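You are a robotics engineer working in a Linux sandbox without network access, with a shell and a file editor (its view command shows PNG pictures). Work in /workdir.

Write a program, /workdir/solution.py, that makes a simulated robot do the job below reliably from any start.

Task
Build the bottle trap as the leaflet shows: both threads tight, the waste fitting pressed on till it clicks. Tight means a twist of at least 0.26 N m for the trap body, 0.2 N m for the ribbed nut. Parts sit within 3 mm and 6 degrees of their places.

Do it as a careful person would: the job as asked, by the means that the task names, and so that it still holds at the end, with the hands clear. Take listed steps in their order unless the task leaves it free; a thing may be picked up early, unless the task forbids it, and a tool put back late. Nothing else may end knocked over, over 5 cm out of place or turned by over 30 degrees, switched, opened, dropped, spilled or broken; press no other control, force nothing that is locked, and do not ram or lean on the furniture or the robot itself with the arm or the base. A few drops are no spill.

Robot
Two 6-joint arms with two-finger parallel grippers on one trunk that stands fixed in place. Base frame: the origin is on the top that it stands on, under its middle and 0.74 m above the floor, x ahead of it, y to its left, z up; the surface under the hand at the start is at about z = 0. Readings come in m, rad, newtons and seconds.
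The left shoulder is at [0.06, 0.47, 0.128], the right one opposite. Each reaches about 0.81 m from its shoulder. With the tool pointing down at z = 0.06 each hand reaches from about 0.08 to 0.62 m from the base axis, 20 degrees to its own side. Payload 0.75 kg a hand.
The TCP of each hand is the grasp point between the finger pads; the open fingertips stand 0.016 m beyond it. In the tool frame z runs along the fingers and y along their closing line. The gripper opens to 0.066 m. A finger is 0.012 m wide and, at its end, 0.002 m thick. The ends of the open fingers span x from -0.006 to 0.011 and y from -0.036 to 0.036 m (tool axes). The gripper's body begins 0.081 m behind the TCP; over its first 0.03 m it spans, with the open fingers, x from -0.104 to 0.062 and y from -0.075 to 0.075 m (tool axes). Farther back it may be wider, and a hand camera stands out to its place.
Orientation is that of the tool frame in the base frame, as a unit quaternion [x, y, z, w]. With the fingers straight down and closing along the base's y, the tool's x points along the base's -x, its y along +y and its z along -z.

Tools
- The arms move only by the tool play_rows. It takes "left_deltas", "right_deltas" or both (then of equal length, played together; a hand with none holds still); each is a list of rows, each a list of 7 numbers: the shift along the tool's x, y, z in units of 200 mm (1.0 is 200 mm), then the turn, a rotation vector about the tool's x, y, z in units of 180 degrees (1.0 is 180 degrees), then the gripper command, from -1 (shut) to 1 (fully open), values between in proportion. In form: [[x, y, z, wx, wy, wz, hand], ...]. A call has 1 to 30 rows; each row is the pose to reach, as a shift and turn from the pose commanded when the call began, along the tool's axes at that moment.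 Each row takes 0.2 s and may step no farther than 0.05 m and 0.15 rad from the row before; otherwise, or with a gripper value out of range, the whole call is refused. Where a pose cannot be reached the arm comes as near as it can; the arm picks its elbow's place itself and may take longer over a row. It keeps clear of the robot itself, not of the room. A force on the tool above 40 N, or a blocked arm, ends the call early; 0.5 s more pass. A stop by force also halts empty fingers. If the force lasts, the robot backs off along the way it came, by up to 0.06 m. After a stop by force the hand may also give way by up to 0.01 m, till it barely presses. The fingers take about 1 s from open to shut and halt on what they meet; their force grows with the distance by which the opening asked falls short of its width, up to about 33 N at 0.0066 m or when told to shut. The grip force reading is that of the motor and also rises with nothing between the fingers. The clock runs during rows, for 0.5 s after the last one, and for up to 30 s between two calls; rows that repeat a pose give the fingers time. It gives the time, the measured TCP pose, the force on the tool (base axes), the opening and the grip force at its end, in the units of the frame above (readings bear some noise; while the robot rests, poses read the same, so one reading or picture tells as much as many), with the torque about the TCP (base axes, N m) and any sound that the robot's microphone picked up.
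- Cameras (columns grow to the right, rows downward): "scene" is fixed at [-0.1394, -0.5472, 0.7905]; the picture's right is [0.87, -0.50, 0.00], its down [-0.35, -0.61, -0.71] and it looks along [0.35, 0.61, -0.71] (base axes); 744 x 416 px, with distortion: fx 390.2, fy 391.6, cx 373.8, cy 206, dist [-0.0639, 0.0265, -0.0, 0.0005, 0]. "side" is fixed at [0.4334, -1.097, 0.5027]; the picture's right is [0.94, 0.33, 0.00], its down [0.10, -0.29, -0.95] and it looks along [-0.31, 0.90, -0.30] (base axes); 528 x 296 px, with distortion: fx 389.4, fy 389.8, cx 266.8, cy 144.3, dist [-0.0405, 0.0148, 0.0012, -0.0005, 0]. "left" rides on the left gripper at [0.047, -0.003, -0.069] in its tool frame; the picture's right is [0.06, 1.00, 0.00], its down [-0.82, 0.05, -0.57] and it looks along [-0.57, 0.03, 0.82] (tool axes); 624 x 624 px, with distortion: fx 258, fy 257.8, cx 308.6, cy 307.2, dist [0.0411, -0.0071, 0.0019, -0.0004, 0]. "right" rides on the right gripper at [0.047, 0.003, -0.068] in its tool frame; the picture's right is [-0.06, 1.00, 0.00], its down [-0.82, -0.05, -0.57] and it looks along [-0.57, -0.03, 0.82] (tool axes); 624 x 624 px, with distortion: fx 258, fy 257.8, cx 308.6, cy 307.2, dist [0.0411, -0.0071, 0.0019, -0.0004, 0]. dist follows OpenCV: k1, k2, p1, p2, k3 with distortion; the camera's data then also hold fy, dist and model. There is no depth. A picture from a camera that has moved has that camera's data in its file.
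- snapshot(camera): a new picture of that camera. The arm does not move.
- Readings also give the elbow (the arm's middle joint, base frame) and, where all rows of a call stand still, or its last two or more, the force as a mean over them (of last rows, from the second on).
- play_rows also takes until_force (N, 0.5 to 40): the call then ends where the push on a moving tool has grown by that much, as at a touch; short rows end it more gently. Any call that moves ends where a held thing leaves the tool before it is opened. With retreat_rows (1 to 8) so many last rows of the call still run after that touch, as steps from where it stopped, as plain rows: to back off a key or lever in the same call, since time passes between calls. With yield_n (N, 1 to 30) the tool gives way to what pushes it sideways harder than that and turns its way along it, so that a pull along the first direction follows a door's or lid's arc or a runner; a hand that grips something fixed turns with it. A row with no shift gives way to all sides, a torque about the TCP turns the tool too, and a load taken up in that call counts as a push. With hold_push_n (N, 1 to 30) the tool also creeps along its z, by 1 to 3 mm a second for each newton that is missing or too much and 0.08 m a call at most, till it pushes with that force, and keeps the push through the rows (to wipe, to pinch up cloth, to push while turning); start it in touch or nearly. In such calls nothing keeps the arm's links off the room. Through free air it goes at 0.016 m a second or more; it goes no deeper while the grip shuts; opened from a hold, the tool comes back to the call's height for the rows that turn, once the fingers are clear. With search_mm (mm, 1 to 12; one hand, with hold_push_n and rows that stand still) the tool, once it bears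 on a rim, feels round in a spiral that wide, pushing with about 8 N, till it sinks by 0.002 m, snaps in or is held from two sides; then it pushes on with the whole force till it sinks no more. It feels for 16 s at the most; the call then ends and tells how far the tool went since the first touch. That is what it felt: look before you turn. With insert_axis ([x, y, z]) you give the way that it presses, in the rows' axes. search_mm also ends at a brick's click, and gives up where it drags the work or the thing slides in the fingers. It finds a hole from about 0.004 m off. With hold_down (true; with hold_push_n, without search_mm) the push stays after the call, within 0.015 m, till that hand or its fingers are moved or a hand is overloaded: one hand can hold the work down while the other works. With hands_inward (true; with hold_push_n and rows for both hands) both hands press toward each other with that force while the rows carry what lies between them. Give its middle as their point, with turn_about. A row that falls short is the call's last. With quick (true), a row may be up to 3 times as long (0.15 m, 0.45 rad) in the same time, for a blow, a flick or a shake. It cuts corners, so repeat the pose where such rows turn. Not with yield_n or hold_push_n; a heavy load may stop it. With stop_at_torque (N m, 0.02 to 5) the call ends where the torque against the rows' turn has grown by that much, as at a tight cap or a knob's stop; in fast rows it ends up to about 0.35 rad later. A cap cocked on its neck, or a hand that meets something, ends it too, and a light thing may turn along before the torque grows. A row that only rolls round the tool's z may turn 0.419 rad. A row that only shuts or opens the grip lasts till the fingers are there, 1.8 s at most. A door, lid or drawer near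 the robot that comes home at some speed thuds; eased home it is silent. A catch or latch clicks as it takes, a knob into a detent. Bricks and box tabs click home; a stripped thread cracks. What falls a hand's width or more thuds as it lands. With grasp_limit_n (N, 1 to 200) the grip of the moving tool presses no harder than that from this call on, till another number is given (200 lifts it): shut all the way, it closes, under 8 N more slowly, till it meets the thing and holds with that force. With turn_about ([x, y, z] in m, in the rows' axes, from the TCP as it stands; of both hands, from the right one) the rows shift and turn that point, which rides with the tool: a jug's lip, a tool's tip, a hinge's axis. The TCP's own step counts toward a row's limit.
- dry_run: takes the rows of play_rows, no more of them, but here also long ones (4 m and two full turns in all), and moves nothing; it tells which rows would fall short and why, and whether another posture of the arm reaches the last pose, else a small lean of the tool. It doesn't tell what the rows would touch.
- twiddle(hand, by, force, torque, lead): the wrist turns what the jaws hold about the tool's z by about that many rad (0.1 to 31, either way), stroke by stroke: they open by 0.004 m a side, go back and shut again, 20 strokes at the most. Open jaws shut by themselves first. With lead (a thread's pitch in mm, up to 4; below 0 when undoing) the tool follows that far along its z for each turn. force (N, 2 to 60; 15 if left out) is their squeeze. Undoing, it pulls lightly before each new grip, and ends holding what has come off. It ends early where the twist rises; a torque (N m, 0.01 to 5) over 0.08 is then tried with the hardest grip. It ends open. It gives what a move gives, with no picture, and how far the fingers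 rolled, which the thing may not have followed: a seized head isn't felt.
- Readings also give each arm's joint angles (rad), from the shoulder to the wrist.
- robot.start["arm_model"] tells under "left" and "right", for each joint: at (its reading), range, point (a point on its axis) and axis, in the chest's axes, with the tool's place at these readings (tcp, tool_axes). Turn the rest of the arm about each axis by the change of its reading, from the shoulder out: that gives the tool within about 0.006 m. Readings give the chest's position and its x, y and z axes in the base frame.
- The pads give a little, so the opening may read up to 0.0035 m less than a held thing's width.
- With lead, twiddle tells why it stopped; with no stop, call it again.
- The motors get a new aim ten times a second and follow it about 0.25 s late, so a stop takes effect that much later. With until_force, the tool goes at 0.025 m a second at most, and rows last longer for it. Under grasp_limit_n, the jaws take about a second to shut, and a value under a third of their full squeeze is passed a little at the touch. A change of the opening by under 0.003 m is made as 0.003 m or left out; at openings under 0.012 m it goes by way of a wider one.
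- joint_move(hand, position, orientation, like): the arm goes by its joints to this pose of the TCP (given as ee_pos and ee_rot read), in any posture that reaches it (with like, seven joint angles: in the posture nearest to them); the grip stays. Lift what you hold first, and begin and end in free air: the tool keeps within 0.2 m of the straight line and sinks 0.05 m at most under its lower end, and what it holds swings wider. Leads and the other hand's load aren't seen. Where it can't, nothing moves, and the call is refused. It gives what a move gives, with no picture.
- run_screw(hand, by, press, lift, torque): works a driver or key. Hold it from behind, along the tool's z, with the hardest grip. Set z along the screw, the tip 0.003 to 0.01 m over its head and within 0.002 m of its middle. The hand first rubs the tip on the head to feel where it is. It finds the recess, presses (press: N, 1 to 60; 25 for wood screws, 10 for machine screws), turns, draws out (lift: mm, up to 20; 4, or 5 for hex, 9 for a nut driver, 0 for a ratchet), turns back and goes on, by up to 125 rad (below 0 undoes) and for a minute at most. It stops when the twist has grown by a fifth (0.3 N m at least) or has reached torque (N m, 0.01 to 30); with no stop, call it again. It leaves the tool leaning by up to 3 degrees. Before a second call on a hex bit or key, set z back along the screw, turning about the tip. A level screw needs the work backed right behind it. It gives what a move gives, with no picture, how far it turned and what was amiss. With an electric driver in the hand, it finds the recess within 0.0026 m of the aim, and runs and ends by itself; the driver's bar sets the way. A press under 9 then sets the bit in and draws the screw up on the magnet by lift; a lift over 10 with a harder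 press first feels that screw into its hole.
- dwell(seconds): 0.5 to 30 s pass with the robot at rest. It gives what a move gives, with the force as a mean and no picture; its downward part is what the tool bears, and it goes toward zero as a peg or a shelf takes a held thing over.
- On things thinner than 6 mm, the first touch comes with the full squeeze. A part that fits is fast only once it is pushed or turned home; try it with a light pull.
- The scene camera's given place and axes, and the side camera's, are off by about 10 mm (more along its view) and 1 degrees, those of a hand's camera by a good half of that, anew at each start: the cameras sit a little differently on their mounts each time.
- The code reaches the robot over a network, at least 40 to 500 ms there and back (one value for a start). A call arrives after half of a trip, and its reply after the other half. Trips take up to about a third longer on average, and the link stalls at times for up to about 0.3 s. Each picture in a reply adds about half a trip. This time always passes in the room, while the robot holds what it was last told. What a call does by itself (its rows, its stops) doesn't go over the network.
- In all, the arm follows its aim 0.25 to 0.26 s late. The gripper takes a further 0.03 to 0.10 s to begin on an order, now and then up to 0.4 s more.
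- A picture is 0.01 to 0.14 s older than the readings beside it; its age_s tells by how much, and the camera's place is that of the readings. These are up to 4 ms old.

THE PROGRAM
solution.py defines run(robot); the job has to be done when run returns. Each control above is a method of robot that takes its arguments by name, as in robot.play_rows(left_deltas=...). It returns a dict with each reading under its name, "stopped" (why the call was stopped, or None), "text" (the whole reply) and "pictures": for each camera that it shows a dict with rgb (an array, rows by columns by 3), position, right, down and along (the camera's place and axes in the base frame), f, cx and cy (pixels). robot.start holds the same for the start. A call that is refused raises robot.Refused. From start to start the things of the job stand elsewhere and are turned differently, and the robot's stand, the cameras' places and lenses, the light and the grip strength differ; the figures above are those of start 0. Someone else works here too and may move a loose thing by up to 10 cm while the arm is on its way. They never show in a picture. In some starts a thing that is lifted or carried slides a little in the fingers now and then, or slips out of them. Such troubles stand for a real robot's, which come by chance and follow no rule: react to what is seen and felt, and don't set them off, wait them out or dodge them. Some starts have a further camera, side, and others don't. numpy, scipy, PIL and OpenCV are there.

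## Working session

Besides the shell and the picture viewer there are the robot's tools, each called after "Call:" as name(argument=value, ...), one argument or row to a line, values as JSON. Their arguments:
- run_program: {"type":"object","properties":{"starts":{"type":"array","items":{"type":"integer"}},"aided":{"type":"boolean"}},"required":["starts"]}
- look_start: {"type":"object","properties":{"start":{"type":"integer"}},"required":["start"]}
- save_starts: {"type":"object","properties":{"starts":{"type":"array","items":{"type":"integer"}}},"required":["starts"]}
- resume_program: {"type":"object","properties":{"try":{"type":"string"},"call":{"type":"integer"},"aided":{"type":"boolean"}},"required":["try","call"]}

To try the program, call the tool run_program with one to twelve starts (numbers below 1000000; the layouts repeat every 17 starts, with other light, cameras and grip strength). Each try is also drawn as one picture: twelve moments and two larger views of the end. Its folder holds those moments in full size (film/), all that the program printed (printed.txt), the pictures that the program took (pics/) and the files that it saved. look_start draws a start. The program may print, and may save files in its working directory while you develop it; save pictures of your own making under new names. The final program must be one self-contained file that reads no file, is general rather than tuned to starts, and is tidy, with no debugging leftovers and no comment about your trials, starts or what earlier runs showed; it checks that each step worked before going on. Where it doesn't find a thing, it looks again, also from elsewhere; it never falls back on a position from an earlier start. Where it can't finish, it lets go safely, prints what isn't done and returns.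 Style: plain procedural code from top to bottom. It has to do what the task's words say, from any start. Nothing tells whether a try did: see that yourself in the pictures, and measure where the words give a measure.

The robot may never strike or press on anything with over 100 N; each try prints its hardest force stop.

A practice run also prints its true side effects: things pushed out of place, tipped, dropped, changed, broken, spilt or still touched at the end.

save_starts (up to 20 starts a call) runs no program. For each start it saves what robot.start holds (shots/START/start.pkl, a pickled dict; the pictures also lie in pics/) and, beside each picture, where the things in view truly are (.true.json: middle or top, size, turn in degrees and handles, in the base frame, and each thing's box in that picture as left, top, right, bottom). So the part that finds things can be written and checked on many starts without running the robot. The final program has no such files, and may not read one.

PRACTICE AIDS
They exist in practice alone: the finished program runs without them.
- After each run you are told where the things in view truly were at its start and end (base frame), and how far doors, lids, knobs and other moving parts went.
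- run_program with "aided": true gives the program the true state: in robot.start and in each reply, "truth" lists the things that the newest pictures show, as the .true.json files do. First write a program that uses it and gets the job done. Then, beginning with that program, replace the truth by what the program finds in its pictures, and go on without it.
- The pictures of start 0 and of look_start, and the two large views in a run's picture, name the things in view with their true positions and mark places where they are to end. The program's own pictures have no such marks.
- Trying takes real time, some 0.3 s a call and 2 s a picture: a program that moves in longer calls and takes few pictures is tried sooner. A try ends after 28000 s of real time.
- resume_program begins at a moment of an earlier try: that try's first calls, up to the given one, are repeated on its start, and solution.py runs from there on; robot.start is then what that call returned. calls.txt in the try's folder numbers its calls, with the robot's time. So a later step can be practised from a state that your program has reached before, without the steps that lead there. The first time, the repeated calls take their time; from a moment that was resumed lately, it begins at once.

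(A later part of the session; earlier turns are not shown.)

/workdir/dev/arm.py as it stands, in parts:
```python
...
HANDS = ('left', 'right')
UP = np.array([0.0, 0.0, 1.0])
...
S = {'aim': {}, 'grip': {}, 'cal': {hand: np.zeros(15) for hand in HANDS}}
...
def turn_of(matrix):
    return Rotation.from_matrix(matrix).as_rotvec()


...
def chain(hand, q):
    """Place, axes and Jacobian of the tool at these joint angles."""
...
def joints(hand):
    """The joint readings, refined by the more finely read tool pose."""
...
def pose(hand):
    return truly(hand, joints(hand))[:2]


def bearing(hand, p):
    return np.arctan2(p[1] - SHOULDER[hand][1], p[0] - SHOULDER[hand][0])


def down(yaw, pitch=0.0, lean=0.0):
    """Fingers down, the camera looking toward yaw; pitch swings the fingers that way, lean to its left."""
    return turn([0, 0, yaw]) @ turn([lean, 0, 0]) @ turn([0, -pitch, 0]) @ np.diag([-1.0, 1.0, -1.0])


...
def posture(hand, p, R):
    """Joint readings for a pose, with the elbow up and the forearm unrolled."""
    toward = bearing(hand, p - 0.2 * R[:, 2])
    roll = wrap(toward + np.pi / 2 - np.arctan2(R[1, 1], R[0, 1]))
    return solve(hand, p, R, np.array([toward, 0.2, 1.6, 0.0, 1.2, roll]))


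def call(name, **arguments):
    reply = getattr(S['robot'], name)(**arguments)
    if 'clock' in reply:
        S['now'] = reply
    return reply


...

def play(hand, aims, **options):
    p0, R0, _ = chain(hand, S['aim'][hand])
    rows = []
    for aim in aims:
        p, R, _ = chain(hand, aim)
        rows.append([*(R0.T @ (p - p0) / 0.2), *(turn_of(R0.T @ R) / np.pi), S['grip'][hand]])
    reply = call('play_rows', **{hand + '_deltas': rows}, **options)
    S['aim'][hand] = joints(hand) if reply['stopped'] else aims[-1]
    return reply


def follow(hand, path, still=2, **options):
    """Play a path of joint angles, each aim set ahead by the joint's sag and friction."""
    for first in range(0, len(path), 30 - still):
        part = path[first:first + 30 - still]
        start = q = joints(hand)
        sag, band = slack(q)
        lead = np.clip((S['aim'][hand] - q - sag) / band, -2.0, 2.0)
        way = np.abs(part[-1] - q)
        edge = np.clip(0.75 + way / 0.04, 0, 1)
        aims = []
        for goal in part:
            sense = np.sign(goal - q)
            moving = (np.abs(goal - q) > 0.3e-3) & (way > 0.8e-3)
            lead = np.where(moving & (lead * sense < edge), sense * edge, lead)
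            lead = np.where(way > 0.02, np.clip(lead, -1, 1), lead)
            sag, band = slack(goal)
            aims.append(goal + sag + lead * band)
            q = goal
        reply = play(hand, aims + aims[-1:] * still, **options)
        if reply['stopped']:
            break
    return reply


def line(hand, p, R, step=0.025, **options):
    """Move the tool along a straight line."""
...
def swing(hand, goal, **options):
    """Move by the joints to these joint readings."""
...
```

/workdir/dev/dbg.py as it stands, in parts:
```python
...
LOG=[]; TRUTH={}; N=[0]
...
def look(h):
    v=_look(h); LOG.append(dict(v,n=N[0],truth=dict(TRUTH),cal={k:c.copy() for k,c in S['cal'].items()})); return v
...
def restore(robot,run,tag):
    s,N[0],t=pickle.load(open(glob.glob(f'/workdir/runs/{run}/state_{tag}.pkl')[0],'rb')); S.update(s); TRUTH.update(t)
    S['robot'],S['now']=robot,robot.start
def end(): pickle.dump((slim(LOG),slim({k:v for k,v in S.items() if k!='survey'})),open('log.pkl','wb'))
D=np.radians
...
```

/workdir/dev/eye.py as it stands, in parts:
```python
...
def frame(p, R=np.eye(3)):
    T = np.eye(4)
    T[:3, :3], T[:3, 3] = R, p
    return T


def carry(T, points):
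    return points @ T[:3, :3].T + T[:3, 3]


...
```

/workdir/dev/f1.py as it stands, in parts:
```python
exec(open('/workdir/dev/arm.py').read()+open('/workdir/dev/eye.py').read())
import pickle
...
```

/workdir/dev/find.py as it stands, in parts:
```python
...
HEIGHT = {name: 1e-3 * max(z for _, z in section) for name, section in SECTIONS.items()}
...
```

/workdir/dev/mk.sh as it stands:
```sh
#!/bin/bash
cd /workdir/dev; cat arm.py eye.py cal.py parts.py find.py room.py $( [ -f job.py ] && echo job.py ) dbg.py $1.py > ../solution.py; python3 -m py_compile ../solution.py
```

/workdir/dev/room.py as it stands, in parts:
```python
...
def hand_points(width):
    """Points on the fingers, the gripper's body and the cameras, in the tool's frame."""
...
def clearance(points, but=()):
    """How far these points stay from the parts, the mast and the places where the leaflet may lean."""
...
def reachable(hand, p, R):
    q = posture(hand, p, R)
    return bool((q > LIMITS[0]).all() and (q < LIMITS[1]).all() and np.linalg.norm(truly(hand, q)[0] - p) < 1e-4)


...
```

Call:
run_program(
  starts=[5,16],
  aided=true,
)

```text
start 5: the program crashed; ended at 646 s after 273 calls; force stops 0; side effects: none; picture: runs/014_start5/film.png
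truly, at the start (base frame, m): sediment cup middle [0.101, 0.011, 0.024], turned -77.0 degrees; sealing ring middle [0.04, 0.226, 0.014], turned -84.0 degrees; dip tube middle [0.213, 0.241, 0.067], turned -133.0 degrees; rubber washer middle [0.084, -0.204, 0.015], turned -75.0 degrees; waste strainer middle [0.248, -0.213, 0.021], turned -100.0 degrees; trap body middle [0.132, 0.262, 0.043], turned -84.0 degrees; ribbed nut middle [0.123, -0.297, 0.017], turned -86.0 degrees; waste fitting middle [0.158, -0.183, 0.027], turned 138.0 degrees; trap leaflet middle [0.482, 0.052, 0.133], turned -77.0 degrees; trap parts tray middle [0.11, 0.233, 0.009], turned -84.0 degrees; waste parts tray middle [0.163, -0.229, 0.007], turned -75.0 degrees
truly, at the end (base frame, m): sediment cup middle [0.101, 0.011, 0.024], turned -77.0 degrees; sealing ring middle [0.04, 0.226, 0.014], turned -84.0 degrees; dip tube middle [0.213, 0.241, 0.067], turned -133.0 degrees; rubber washer middle [0.084, -0.204, 0.015], turned -75.0 degrees; waste strainer middle [0.248, -0.213, 0.021], turned -100.0 degrees; trap body middle [0.132, 0.262, 0.043], turned -84.0 degrees; ribbed nut middle [0.123, -0.297, 0.017], turned -86.0 degrees; waste fitting middle [0.158, -0.183, 0.027], turned 138.0 degrees; waste parts tray middle [0.163, -0.229, 0.007], turned -75.0 degrees; trap parts tray middle [0.11, 0.233, 0.009], turned -84.0 degrees
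ring [0.038 0.227 0.011] 0.86
washer [ 0.082 -0.205  0.012] 0.79
nut [ 0.121 -0.298  0.004] 0.8
cup [0.099 0.012 0.001] 0.64
tube [0.212 0.242 0.004] 0.73
fitting [ 0.157 -0.183  0.002] 0.65
body [0.129 0.276 0.004] 0.71
strainer [ 0.248 -0.213  0.003] 0.65
shares [0.58 0.76 0.89]
CHECKPOINT survey call 101
left [ 0.142 -0.242 -0.072 -0.968  0.652  3.672] [-6.3 -0.7  6.7] [ 0.039 -0.209 -0.337] [0.1 0.6 0.2]
right [-0.164  0.25  -0.046  0.108  1.03  -0.519] [ 2.6 -1.4 -0.2] [0.193 0.06  0.892] [ 0.6 -0.5  0.6]
cup [98.4 11.1  0.5] [0.101, 0.011, 0.024]
ring [ 38.2 226.4  12. ] [0.04, 0.226, 0.014]
body [129.1 275.2   4.9] [0.132, 0.262, 0.043]
tube [211.7 241.    4.5] [0.213, 0.241, 0.067]
washer [  81.2 -204.2   12.2] [0.084, -0.204, 0.015]
nut [ 120.2 -297.6    3.6] [0.123, -0.297, 0.017]
   ! 270 play_rows  right hand out of reach, approached as far as the arm can: row 5 (row 5: the arm would meet the robot's body; short by 0.006 m and 0.0 rad)
Traceback (most recent call last):
  File "solution.py", line 846, in run
    c,Rc=pose(h); line(h,np.r_[c[:2],0.19],Rc); swing(h,posture(h,np.r_[p[:2],0.19],R)); line(h,p,R); look(h); LOG[-1]['tag']=name; got=True
                  ~~~~^^^^^^^^^^^^^^^^^^^^^^^^
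  File "solution.py", line 153, in line
    return follow(hand, path[1:], **options)
  File "solution.py", line 139, in follow
    reply = play(hand, aims + aims[-1:] * still, **options)
  File "solution.py", line 116, in play
    reply = call('play_rows', **{hand + '_deltas': rows}, **options)
  File "solution.py", line 804, in call
    r=_call(name,**kw); N[0]+=1
  File "solution.py", line 97, in call
    reply = getattr(S['robot'], name)(**arguments)
Refused: row 1 steps farther than a row can; nothing moved

start 16: the program crashed; ended at 682 s after 323 calls; force stops 0; side effects: none; picture: runs/014_start16/film.png
truly, at the start (base frame, m): sediment cup middle [0.128, 0.032, 0.024], turned -86.0 degrees; sealing ring middle [0.034, 0.25, 0.014], turned -96.0 degrees; dip tube middle [0.211, 0.203, 0.067], turned -21.0 degrees; rubber washer middle [0.04, -0.177, 0.015], turned -88.0 degrees; waste strainer middle [0.167, -0.263, 0.021], turned -88.0 degrees; trap body middle [0.131, 0.267, 0.043], turned -96.0 degrees; ribbed nut middle [0.018, -0.296, 0.017], turned -131.0 degrees; waste fitting middle [0.22, -0.148, 0.027], turned 151.0 degrees; trap leaflet middle [0.441, 0.082, 0.133], turned -81.0 degrees; waste parts tray middle [0.111, -0.22, 0.007], turned -88.0 degrees; trap parts tray middle [0.103, 0.243, 0.009], turned -96.0 degrees
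truly, at the end (base frame, m): sediment cup middle [0.128, 0.032, 0.024], turned -86.0 degrees; sealing ring middle [0.034, 0.25, 0.014], turned -96.0 degrees; dip tube middle [0.211, 0.203, 0.067], turned -21.0 degrees; rubber washer middle [0.04, -0.177, 0.015], turned -88.0 degrees; waste strainer middle [0.167, -0.263, 0.021], turned -88.0 degrees; trap body middle [0.131, 0.267, 0.043], turned -96.0 degrees; ribbed nut middle [0.018, -0.296, 0.017], turned -131.0 degrees; waste fitting middle [0.22, -0.148, 0.027], turned 151.0 degrees; waste parts tray middle [0.111, -0.22, 0.007], turned -88.0 degrees; trap parts tray middle [0.103, 0.243, 0.009], turned -96.0 degrees
ring [0.035 0.25  0.013] 0.83
washer [ 0.043 -0.179  0.011] 0.8
nut [ 0.022 -0.299  0.004] 0.71
cup [0.131 0.033 0.004] 0.62
tube [0.214 0.203 0.002] 0.66
fitting [ 0.226 -0.148  0.001] 0.64
body [0.135 0.281 0.004] 0.65
strainer [ 0.173 -0.265  0.002] 0.62
shares [0.5  0.7  0.86]
CHECKPOINT survey call 101
left [-0.672  0.378 -0.196  2.609  0.125  0.711] [-1.7 -5.3 -0.1] [ 0.148  0.087 -0.383] [ 1.7 -2.9  0.3]
right [ 1.48   0.725 -0.01  -4.875 -1.589  2.827] [ 0.2  3.7 -0.8] [0.573 0.833 0.057] [-0.4  3.   1.6]
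cup [130.3  31.9   1.6] [0.128, 0.032, 0.024]
ring [ 35.4 249.4  13.1] [0.034, 0.25, 0.014]
body [134.3 279.8   4.9] [0.131, 0.267, 0.043]
tube [213.4 202.3   3.3] [0.211, 0.203, 0.067]
washer [  42.2 -178.9   12.5] [0.04, -0.177, 0.015]
nut [  21.3 -298.1    4.6] [0.018, -0.296, 0.017]
   ! 320 play_rows  right hand out of reach, approached as far as the arm can: row 5 (row 5: the arm would meet the robot's body; short by 0.022 m and 0.017 rad)
Traceback (most recent call last):
  File "solution.py", line 846, in run
    c,Rc=pose(h); line(h,np.r_[c[:2],0.19],Rc); swing(h,posture(h,np.r_[p[:2],0.19],R)); line(h,p,R); look(h); LOG[-1]['tag']=name; got=True
                  ~~~~^^^^^^^^^^^^^^^^^^^^^^^^
  File "solution.py", line 153, in line
    return follow(hand, path[1:], **options)
  File "solution.py", line 139, in follow
    reply = play(hand, aims + aims[-1:] * still, **options)
  File "solution.py", line 116, in play
    reply = call('play_rows', **{hand + '_deltas': rows}, **options)
  File "solution.py", line 804, in call
    r=_call(name,**kw); N[0]+=1
  File "solution.py", line 97, in call
    reply = getattr(S['robot'], name)(**arguments)
Refused: row 1 steps farther than a row can; nothing moved
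```

```bash
cd /workdir; python3 - <<'E'
s=open('dev/arm.py').read()
a=s.index('def play('); b=s.index('def follow(')
s=s[:a]+'''def rows_for(hand, aims):
    p0, R0, _ = chain(hand, S['aim'][hand])
    poses = [chain(hand, aim) for aim in aims]
    return {hand + '_deltas': [[*(R0.T @ (p - p0) / 0.2), *(turn_of(R0.T @ R) / np.pi), S['grip'][hand]] for p, R, _ in poses]}


def play(hand, aims, **options):
    reply = call('play_rows', **rows_for(hand, aims), **options)
    if 'out of reach' in reply['text']:
        reply['stopped'] = reply['stopped'] or 'out of reach'
    S['aim'][hand] = joints(hand) if reply['stopped'] else aims[-1]
    return reply


'''+s[b:]
open('dev/arm.py','w').write(s)
E
cat > dev/e3.py <<'E'
def run(robot):
  try:
    restore(robot,'014_start5','survey')
    h='right'
    for p,yaw in (([0.12,-0.297,0.05],0),([0.12,-0.297,0.05],160),([0.1,-0.35,0.05],160),([0.1,-0.35,0.05],90),([0.1,-0.35,0.05],0),([0.03,-0.08,0.05],0)):
        p=np.array(p); R=down(bearing(h,p)+D(yaw))
        r=call('dry_run',**rows_for(h,[posture(h,p+UP*z,R) for z in (0.15,0.05,0)])); print(p,yaw,{k:v for k,v in r.items() if k!='pictures'})
    for name in ('fitting','strainer'):
        T=S['things'][name]; h=HANDS[int(T[1,3]<0)]; top=T[:3,3]+UP*HEIGHT[name]
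        n=0
        for yaw in (0,100,-100,50,-50):
            got=False
            for back,up,pitch in ((-0.035,0.028,0),(0.01,0.028,0),(0.03,0.02,35)):
                a=bearing(h,top)+D(yaw); p=top+UP*up-back*np.array([np.cos(a),np.sin(a),0]); R=down(a,D(pitch))
                P=carry(frame(p,R),hand_points(0.066))
                if min(clearance(P+UP*k) for k in (0,0.02,0.05,0.08))<0.012 or not reachable(h,p,R) or not reachable(h,np.r_[p[:2],0.19],R): continue
                c,Rc=pose(h); line(h,np.r_[c[:2],0.19],Rc); swing(h,posture(h,np.r_[p[:2],0.19],R)); line(h,p,R); look(h); LOG[-1]['tag']=name; got=True
            n+=got
            if n==4: break
  finally: end()
E
dev/mk.sh e3
```

```text
(no output)
```

Call:
resume_program(
  try="014_start5",
  call=101,
  aided=true,
)

```text
start 5: the program ran to its end; ended at 500 s after 118 calls; force stops 0; side effects: none; picture: runs/015_start5/film.png
truly, at the start (base frame, m): sediment cup middle [0.101, 0.011, 0.024], turned -77.0 degrees; sealing ring middle [0.04, 0.226, 0.014], turned -84.0 degrees; dip tube middle [0.213, 0.241, 0.067], turned -133.0 degrees; rubber washer middle [0.084, -0.204, 0.015], turned -75.0 degrees; waste strainer middle [0.248, -0.213, 0.021], turned -100.0 degrees; trap body middle [0.132, 0.262, 0.043], turned -84.0 degrees; ribbed nut middle [0.123, -0.297, 0.017], turned -86.0 degrees; waste fitting middle [0.158, -0.183, 0.027], turned 138.0 degrees; trap leaflet middle [0.482, 0.052, 0.133], turned -77.0 degrees; trap parts tray middle [0.11, 0.233, 0.009], turned -84.0 degrees; waste parts tray middle [0.163, -0.229, 0.007], turned -75.0 degrees
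truly, at the end (base frame, m): sediment cup middle [0.101, 0.011, 0.024], turned -77.0 degrees; sealing ring middle [0.04, 0.226, 0.014], turned -84.0 degrees; dip tube middle [0.213, 0.241, 0.067], turned -133.0 degrees; rubber washer middle [0.084, -0.204, 0.015], turned -75.0 degrees; waste strainer middle [0.248, -0.213, 0.021], turned -100.0 degrees; trap body middle [0.132, 0.262, 0.043], turned -84.0 degrees; ribbed nut middle [0.123, -0.297, 0.017], turned -86.0 degrees; waste fitting middle [0.158, -0.183, 0.027], turned 138.0 degrees; waste parts tray middle [0.163, -0.229, 0.007], turned -75.0 degrees; trap leaflet middle [0.482, 0.052, 0.133], turned -77.0 degrees; trap parts tray middle [0.11, 0.233, 0.009], turned -84.0 degrees
039, 0.039, 0.006], 'yaw': -75.0, 'tilt': 0, 'foot_top_z': [0.012, 0.018]}, {'name': 'waste strainer', 'centre': [0.248, -0.213, 0.021], 'size': [0.039, 0.039, 0.034], 'yaw': -100.0, 'tilt': 0, 'foot_top_z': [0.004, 0.038]}, {'name': 'trap body', 'centre': [0.132, 0.262, 0.043], 'size': [0.084, 0.057, 0.078], 'yaw': -84.0, 'tilt': 0, 'foot_top_z': [0.004, 0.082]}, {'name': 'ribbed nut', 'centre': [0.123, -0.297, 0.017], 'size': [0.049, 0.049, 0.026], 'yaw': -86.0, 'tilt': 0, 'foot_top_z': [0.004, 0.03]}, {'name': 'waste fitting', 'centre': [0.158, -0.183, 0.027], 'size': [0.058, 0.058, 0.046], 'yaw': 138.0, 'tilt': 0, 'foot_top_z': [0.004, 0.05]}, {'name': 'waste parts tray', 'centre': [0.163, -0.229, 0.007], 'size': [0.2, 0.27, 0.013], 'yaw': -75.0, 'tilt': 0, 'foot_top_z': [0.0, 0.013]}, {'name': 'trap parts tray', 'centre': [0.11, 0.233, 0.009], 'size': [0.2, 0.27, 0.018], 'yaw': -84.0, 'tilt': 0, 'foot_top_z': [0.0, 0.018]}]}
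[ 0.03 -0.08  0.05] 0 {'stopped': None, 'text': 'every row is in reach', 'every row is in reach': '', 'truth': [{'name': 'sediment cup', 'centre': [0.101, 0.011, 0.024], 'size': [0.056, 0.056, 0.048], 'yaw': -77.0, 'tilt': 0, 'foot_top_z': [0.0, 0.048]}, {'name': 'sealing ring', 'centre': [0.04, 0.226, 0.014], 'size': [0.057, 0.057, 0.004], 'yaw': -84.0, 'tilt': 0, 'foot_top_z': [0.012, 0.016]}, {'name': 'dip tube', 'centre': [0.213, 0.241, 0.067], 'size': [0.038, 0.038, 0.125], 'yaw': -133.0, 'tilt': 0, 'foot_top_z': [0.004, 0.129]}, {'name': 'rubber washer', 'centre': [0.084, -0.204, 0.015], 'size': [0.039, 0.039, 0.006], 'yaw': -75.0, 'tilt': 0, 'foot_top_z': [0.012, 0.018]}, {'name': 'waste strainer', 'centre': [0.248, -0.213, 0.021], 'size': [0.039, 0.039, 0.034], 'yaw': -100.0, 'tilt': 0, 'foot_top_z': [0.004, 0.038]}, {'name': 'trap body', 'centre': [0.132, 0.262, 0.043], 'size': [0.084, 0.057, 0.078], 'yaw': -84.0, 'tilt': 0, 'foot_top_z': [0.004, 0.082]}, {'name': 'ribbed nut', 'centre': [0.123, -0.297, 0.017], 'size': [0.049, 0.049, 0.026], 'yaw': -86.0, 'tilt': 0, 'foot_top_z': [0.004, 0.03]}, {'name': 'waste fitting', 'centre': [0.158, -0.183, 0.027], 'size': [0.058, 0.058, 0.046], 'yaw': 138.0, 'tilt': 0, 'foot_top_z': [0.004, 0.05]}, {'name': 'waste parts tray', 'centre': [0.163, -0.229, 0.007], 'size': [0.2, 0.27, 0.013], 'yaw': -75.0, 'tilt': 0, 'foot_top_z': [0.0, 0.013]}, {'name': 'trap parts tray', 'centre': [0.11, 0.233, 0.009], 'size': [0.2, 0.27, 0.018], 'yaw': -84.0, 'tilt': 0, 'foot_top_z': [0.0, 0.018]}]}
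```

```bash
cd /workdir; ls runs | tail -3; cat runs/015*/printed.txt | cut -c1-700; sed -n 98,104p runs/014_start5/calls.txt | cut -c1-200
```

```text
014_start16
014_start5
015_start5
[ 0.12  -0.297  0.05 ] 0 {'stopped': None, 'text': 'every row is in reach', 'every row is in reach': '', 'truth': [{'name': 'sediment cup', 'centre': [0.101, 0.011, 0.024], 'size': [0.056, 0.056, 0.048], 'yaw': -77.0, 'tilt': 0, 'foot_top_z': [0.0, 0.048]}, {'name': 'sealing ring', 'centre': [0.04, 0.226, 0.014], 'size': [0.057, 0.057, 0.004], 'yaw': -84.0, 'tilt': 0, 'foot_top_z': [0.012, 0.016]}, {'name': 'dip tube', 'centre': [0.213, 0.241, 0.067], 'size': [0.038, 0.038, 0.125], 'yaw': -133.0, 'tilt': 0, 'foot_top_z': [0.004, 0.129]}, {'name': 'rubber washer', 'centre': [0.084, -0.204, 0.015], 'size': [0.039, 0.039, 0.006], 'yaw': -75.0, 'tilt': 0, 'foot_top_z': [0.012, 0.018]}, {'name': 
[ 0.12  -0.297  0.05 ] 160 {'stopped': None, 'text': 'right hand would fall short: row 1, 2, 3 (row 1: joint 6 at its end (1 is at the shoulder); short by 0.028 m and 0.332 rad; another posture of the arm reaches the last pose)', 'right hand would fall short': 'row 1, 2, 3 (row 1: joint 6 at its end (1 is at the shoulder); short by 0.028 m and 0.332 rad; another posture of the arm reaches the last pose)', 'truth': [{'name': 'sediment cup', 'centre': [0.101, 0.011, 0.024], 'size': [0.056, 0.056, 0.048], 'yaw': -77.0, 'tilt': 0, 'foot_top_z': [0.0, 0.048]}, {'name': 'sealing ring', 'centre': [0.04, 0.226, 0.014], 'size': [0.057, 0.057, 0.004], 'yaw': -84.0, 'tilt': 0, 'foot_top_z': [0.012, 0.0
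[ 0.1  -0.35  0.05] 160 {'stopped': None, 'text': 'right hand would fall short: row 1, 2, 3 (row 1: joint 6 at its end (1 is at the shoulder); short by 0.023 m and 0.314 rad; no clear posture reaches the last pose from here; it does with the tool turned by [-0.524, -0.052, 0.0] rad about the base axes)', 'right hand would fall short': 'row 1, 2, 3 (row 1: joint 6 at its end (1 is at the shoulder); short by 0.023 m and 0.314 rad; no clear posture reaches the last pose from here; it does with the tool turned by [-0.524, -0.052, 0.0] rad about the base axes)', 'truth': [{'name': 'sediment cup', 'centre': [0.101, 0.011, 0.024], 'size': [0.056, 0.056, 0.048], 'yaw': -77.0, 'tilt': 0, 'foot_top_z'
[ 0.1  -0.35  0.05] 90 {'stopped': None, 'text': "right hand would fall short: row 2, 3 (row 2: the arm would meet the robot's body; short by 0.007 m and 0.0 rad; no clear posture reaches the last pose from here)", 'right hand would fall short': "row 2, 3 (row 2: the arm would meet the robot's body; short by 0.007 m and 0.0 rad; no clear posture reaches the last pose from here)", 'truth': [{'name': 'sediment cup', 'centre': [0.101, 0.011, 0.024], 'size': [0.056, 0.056, 0.048], 'yaw': -77.0, 'tilt': 0, 'foot_top_z': [0.0, 0.048]}, {'name': 'sealing ring', 'centre': [0.04, 0.226, 0.014], 'size': [0.057, 0.057, 0.004], 'yaw': -84.0, 'tilt': 0, 'foot_top_z': [0.012, 0.016]}, {'name': 'dip tube',
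[ 0.1  -0.35  0.05] 0 {'stopped': None, 'text': 'every row is in reach', 'every row is in reach': '', 'truth': [{'name': 'sediment cup', 'centre': [0.101, 0.011, 0.024], 'size': [0.056, 0.056, 0.048], 'yaw': -77.0, 'tilt': 0, 'foot_top_z': [0.0, 0.048]}, {'name': 'sealing ring', 'centre': [0.04, 0.226, 0.014], 'size': [0.057, 0.057, 0.004], 'yaw': -84.0, 'tilt': 0, 'foot_top_z': [0.012, 0.016]}, {'name': 'dip tube', 'centre': [0.213, 0.241, 0.067], 'size': [0.038, 0.038, 0.125], 'yaw': -133.0, 'tilt': 0, 'foot_top_z': [0.004, 0.129]}, {'name': 'rubber washer', 'centre': [0.084, -0.204, 0.015], 'size': [0.039, 0.039, 0.006], 'yaw': -75.0, 'tilt': 0, 'foot_top_z': [0.012, 0.018]}, {'name': 'wa
[ 0.03 -0.08  0.05] 0 {'stopped': None, 'text': 'every row is in reach', 'every row is in reach': '', 'truth': [{'name': 'sediment cup', 'centre': [0.101, 0.011, 0.024], 'size': [0.056, 0.056, 0.048], 'yaw': -77.0, 'tilt': 0, 'foot_top_z': [0.0, 0.048]}, {'name': 'sealing ring', 'centre': [0.04, 0.226, 0.014], 'size': [0.057, 0.057, 0.004], 'yaw': -84.0, 'tilt': 0, 'foot_top_z': [0.012, 0.016]}, {'name': 'dip tube', 'centre': [0.213, 0.241, 0.067], 'size': [0.038, 0.038, 0.125], 'yaw': -133.0, 'tilt': 0, 'foot_top_z': [0.004, 0.129]}, {'name': 'rubber washer', 'centre': [0.084, -0.204, 0.015], 'size': [0.039, 0.039, 0.006], 'yaw': -75.0, 'tilt': 0, 'foot_top_z': [0.012, 0.018]}, {'name': 'wa
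98 254.0 s dwell
99 254.3 s snapshot
100 260.8 s play_rows
101 265.9 s dwell
102 268.4 s play_rows
103 274.2 s play_rows
104 276.5 s play_rows
```

```bash
cd /workdir; ls; ls dev; ls runs; cat dev/mk.sh; cat dev/arm.py
```

```text
__pycache__
dev
pics
runs
shots
solution.py
start0
arm.py
cal.py
cal1.py
cal_0.pkl
cal_12.pkl
cal_13.pkl
cal_19.pkl
cal_3.pkl
cal_5.pkl
cal_6.pkl
dbg.py
e1.py
e2.py
e3.py
eye.py
f1.py
f2.py
f3.py
f4.py
f5.py
f6.py
find.py
kin0.py
kin1.py
known_12.pkl
lib0.py
lib1.py
mean_12_left.npy
mean_12_right.npy
mean_1_left.npy
mean_1_right.npy
mk.sh
mont.py
off.py
p1.py
p2.py
parts.py
plot.py
room.py
sfm.py
show.py
t1.py
t2.py
t3.py
t4.py
t5.py
002_start0
003_start1
004_start1
005_start1
005_start12
006_start1
006_start12
007_start1
008_start1
009_start1
009_start12
009_start7
010_start1
011_start1
011_start8
012_start0
012_start1
012_start12
012_start13
012_start19
012_start3
012_start5
012_start6
013_start12
014_start16
014_start5
015_start5
#!/bin/bash
cd /workdir/dev; cat arm.py eye.py cal.py parts.py find.py room.py $( [ -f job.py ] && echo job.py ) dbg.py $1.py > ../solution.py; python3 -m py_compile ../solution.py
import numpy as np
import cv2
from scipy.spatial.transform import Rotation

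HANDS = ('left', 'right')
UP = np.array([0.0, 0.0, 1.0])

# ---------------------------------------------------------------- the arms

SHOULDER = {'left': np.array([0.06, 0.47, 0.128]), 'right': np.array([0.06, -0.47, 0.128])}
AXES = np.array([[0, 0, 1], [0, 1, 0], [0, 1, 0], [0, 0, 1], [0, 1, 0], [0, 0, 1.0]])
LINKS = np.array([[0, 0, 0], [0.05955, 0, 0.3], [0, 0, 0.3], [0, 0, 0], [0, 0, 0], [0, 0, 0.1998]])
SIGNS = {'left': np.array([-1, 1, 1, -1, 1, -1]), 'right': np.ones(6)}
LIMITS = np.array([[-3.0, -1.78, 0.06, -3.0, -1.8, -3.0], [3.0, 1.2, 3.05, 3.0, 2.17, 3.0]])

S = {'aim': {}, 'grip': {}, 'cal': {hand: np.zeros(15) for hand in HANDS}}


def turn(vector):
    return cv2.Rodrigues(np.asarray(vector, float))[0]


def turn_of(matrix):
    return Rotation.from_matrix(matrix).as_rotvec()


def other(hand):
    return HANDS[hand == 'left']


def chain(hand, q):
    """Place, axes and Jacobian of the tool at these joint angles."""
    p, R, points, axes = SHOULDER[hand], np.eye(3), [], []
    for axis, link, angle in zip(AXES, LINKS, q):
        points.append(p)
        axes.append(R @ axis)
        R = R @ turn(axis * angle)
        p = p + R @ link
    axes = np.array(axes)
    return p, R, np.vstack([np.cross(axes, p - np.array(points)).T, axes.T])


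def truly(hand, q):
    """The same for joint readings, put right by the calibration."""
    p, R, J = chain(hand, q + S['cal'][hand][:6])
    return p + S['cal'][hand][12:], R, J


def solve(hand, p, R, q):
    """Joint readings, near q, at which the tool truly has this pose."""
    for _ in range(60):
        c, Rc, J = truly(hand, q)
        miss = np.r_[p - c, turn_of(R @ Rc.T)]
        if np.abs(miss).max() < 1e-6:
            break
        step = np.linalg.solve(J.T @ J + 1e-6 * np.eye(6), J.T @ miss)
        q = q + step / max(1, np.abs(step).max() / 0.3)
    return q


def joints(hand):
    """The joint readings, refined by the more finely read tool pose."""
    now = S['now']
    q = np.array(now[hand + '_joint angles'])[[0, 1, 3, 4, 5, 6]] * SIGNS[hand]
    p, R, J = chain(hand, q)
    miss = np.r_[now[hand + '_ee_pos'] - p, turn_of(Rotation.from_quat(now[hand + '_ee_rot']).as_matrix() @ R.T)]
    weight = np.repeat([1e4, 1e3], 3)
    rows = np.vstack([J * weight[:, None], 2e3 * np.eye(6)])
    return q + np.linalg.lstsq(rows, np.r_[miss * weight, np.zeros(6)], rcond=None)[0]


def pose(hand):
    return truly(hand, joints(hand))[:2]


def bearing(hand, p):
    return np.arctan2(p[1] - SHOULDER[hand][1], p[0] - SHOULDER[hand][0])


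def down(yaw, pitch=0.0, lean=0.0):
    """Fingers down, the camera looking toward yaw; pitch swings the fingers that way, lean to its left."""
    return turn([0, 0, yaw]) @ turn([lean, 0, 0]) @ turn([0, -pitch, 0]) @ np.diag([-1.0, 1.0, -1.0])


def wrap(angle, period=2 * np.pi):
    return (angle + period / 2) % period - period / 2


def posture(hand, p, R):
    """Joint readings for a pose, with the elbow up and the forearm unrolled."""
    toward = bearing(hand, p - 0.2 * R[:, 2])
    roll = wrap(toward + np.pi / 2 - np.arctan2(R[1, 1], R[0, 1]))
    return solve(hand, p, R, np.array([toward, 0.2, 1.6, 0.0, 1.2, roll]))


def call(name, **arguments):
    reply = getattr(S['robot'], name)(**arguments)
    if 'clock' in reply:
        S['now'] = reply
    return reply


def slack(q):
    """By how much each joint trails its aim: the sag under its load, and the play that friction leaves."""
    elbow = 0.05955 * np.cos(q[1]) + 0.3 * np.sin(q[1])
    load = 7.4 * elbow + 11.3 * (elbow + 0.3 * np.sin(q[1] + q[2])) + 0.7 * np.sin(q[1] + q[2] + q[4])
    return 1e-3 * np.array([0, -3.3 - 3.1 * load, -6.5, 0, 0, 0]), 1e-3 * np.array([2.7, 7 + 2 * abs(load), 7.8, 2.6, 3.5, 3.5])


def rows_for(hand, aims):
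    p0, R0, _ = chain(hand, S['aim'][hand])
    poses = [chain(hand, aim) for aim in aims]
    return {hand + '_deltas': [[*(R0.T @ (p - p0) / 0.2), *(turn_of(R0.T @ R) / np.pi), S['grip'][hand]] for p, R, _ in poses]}


def play(hand, aims, **options):
    reply = call('play_rows', **rows_for(hand, aims), **options)
    if 'out of reach' in reply['text']:
        reply['stopped'] = reply['stopped'] or 'out of reach'
    S['aim'][hand] = joints(hand) if reply['stopped'] else aims[-1]
    return reply


def follow(hand, path, still=2, **options):
    """Play a path of joint angles, each aim set ahead by the joint's sag and friction."""
    for first in range(0, len(path), 30 - still):
        part = path[first:first + 30 - still]
        start = q = joints(hand)
        sag, band = slack(q)
        lead = np.clip((S['aim'][hand] - q - sag) / band, -2.0, 2.0)
        way = np.abs(part[-1] - q)
        edge = np.clip(0.75 + way / 0.04, 0, 1)
        aims = []
        for goal in part:
            sense = np.sign(goal - q)
            moving = (np.abs(goal - q) > 0.3e-3) & (way > 0.8e-3)
            lead = np.where(moving & (lead * sense < edge), sense * edge, lead)
            lead = np.where(way > 0.02, np.clip(lead, -1, 1), lead)
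            sag, band = slack(goal)
            aims.append(goal + sag + lead * band)
            q = goal
        reply = play(hand, aims + aims[-1:] * still, **options)
        if reply['stopped']:
            break
    return reply


def line(hand, p, R, step=0.025, **options):
    """Move the tool along a straight line."""
    p0, R0 = pose(hand)
    spin = turn_of(R0.T @ R)
    count = int(max(np.linalg.norm(p - p0) / step, np.linalg.norm(spin) / 0.11)) + 1
    path = [joints(hand)]
    for share in np.arange(1, count + 1) / count:
        path.append(solve(hand, p0 + (p - p0) * share, R0 @ turn(spin * share), path[-1]))
    return follow(hand, path[1:], **options)


def swing(hand, goal, **options):
    """Move by the joints to these joint readings."""
    q = joints(hand)
    poses = [chain(hand, q + (goal - q) * share) for share in np.linspace(0, 1, 21)]
    pace = max(max(np.linalg.norm(b[0] - a[0]) / 0.03, np.linalg.norm(turn_of(a[1].T @ b[1])) / 0.115)
               for a, b in zip(poses, poses[1:]))
    count = int(20 * pace) + 1
    return follow(hand, [q + (goal - q) * k / count for k in range(1, count + 1)], **options)


def settle(hand, p, R, within=0.0005, tries=8):
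    """Work the tool onto a nearby pose, sparing the shoulder joint, which sticks the most."""
    for _ in range(tries):
        q = joints(hand)
        c, Rc, J = truly(hand, q)
        miss = np.r_[p - c, turn_of(R @ Rc.T)]
        if np.hypot(*miss[:2]) < within and abs(miss[2]) < max(within, 0.001):
            return True
        if np.linalg.norm(miss[:3]) > 0.004:
            reply = line(hand, p, R)
        else:
            weight = np.array([1, 1, 0.5, 0.05, 0.05, 0.05])
            rows = np.vstack([J * weight[:, None], np.diag([0.02, 1, 0.03, 0.02, 0.02, 0.02])])
            reply = follow(hand, [q + np.linalg.lstsq(rows, np.r_[miss * weight, np.zeros(6)], rcond=None)[0]])
        if reply['stopped']:
            break
    return False


def fingers(hand, width, rows=3, **options):
    S['grip'][hand] = float(np.clip(width / 0.033 - 1, -1, 1))
    return play(hand, [S['aim'][hand]] * rows, **options)


def sync(hand):
    """Make the commanded pose known, by commanding the one that the arm has."""
    q = joints(hand)
    aim = q + slack(q)[0]
    p, R, _ = chain(hand, aim)
    call('joint_move', hand=hand, position=list(p), orientation=list(Rotation.from_matrix(R).as_quat()),
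         like=list(S['now'][hand + '_joint angles']))
    S['aim'][hand] = aim
```

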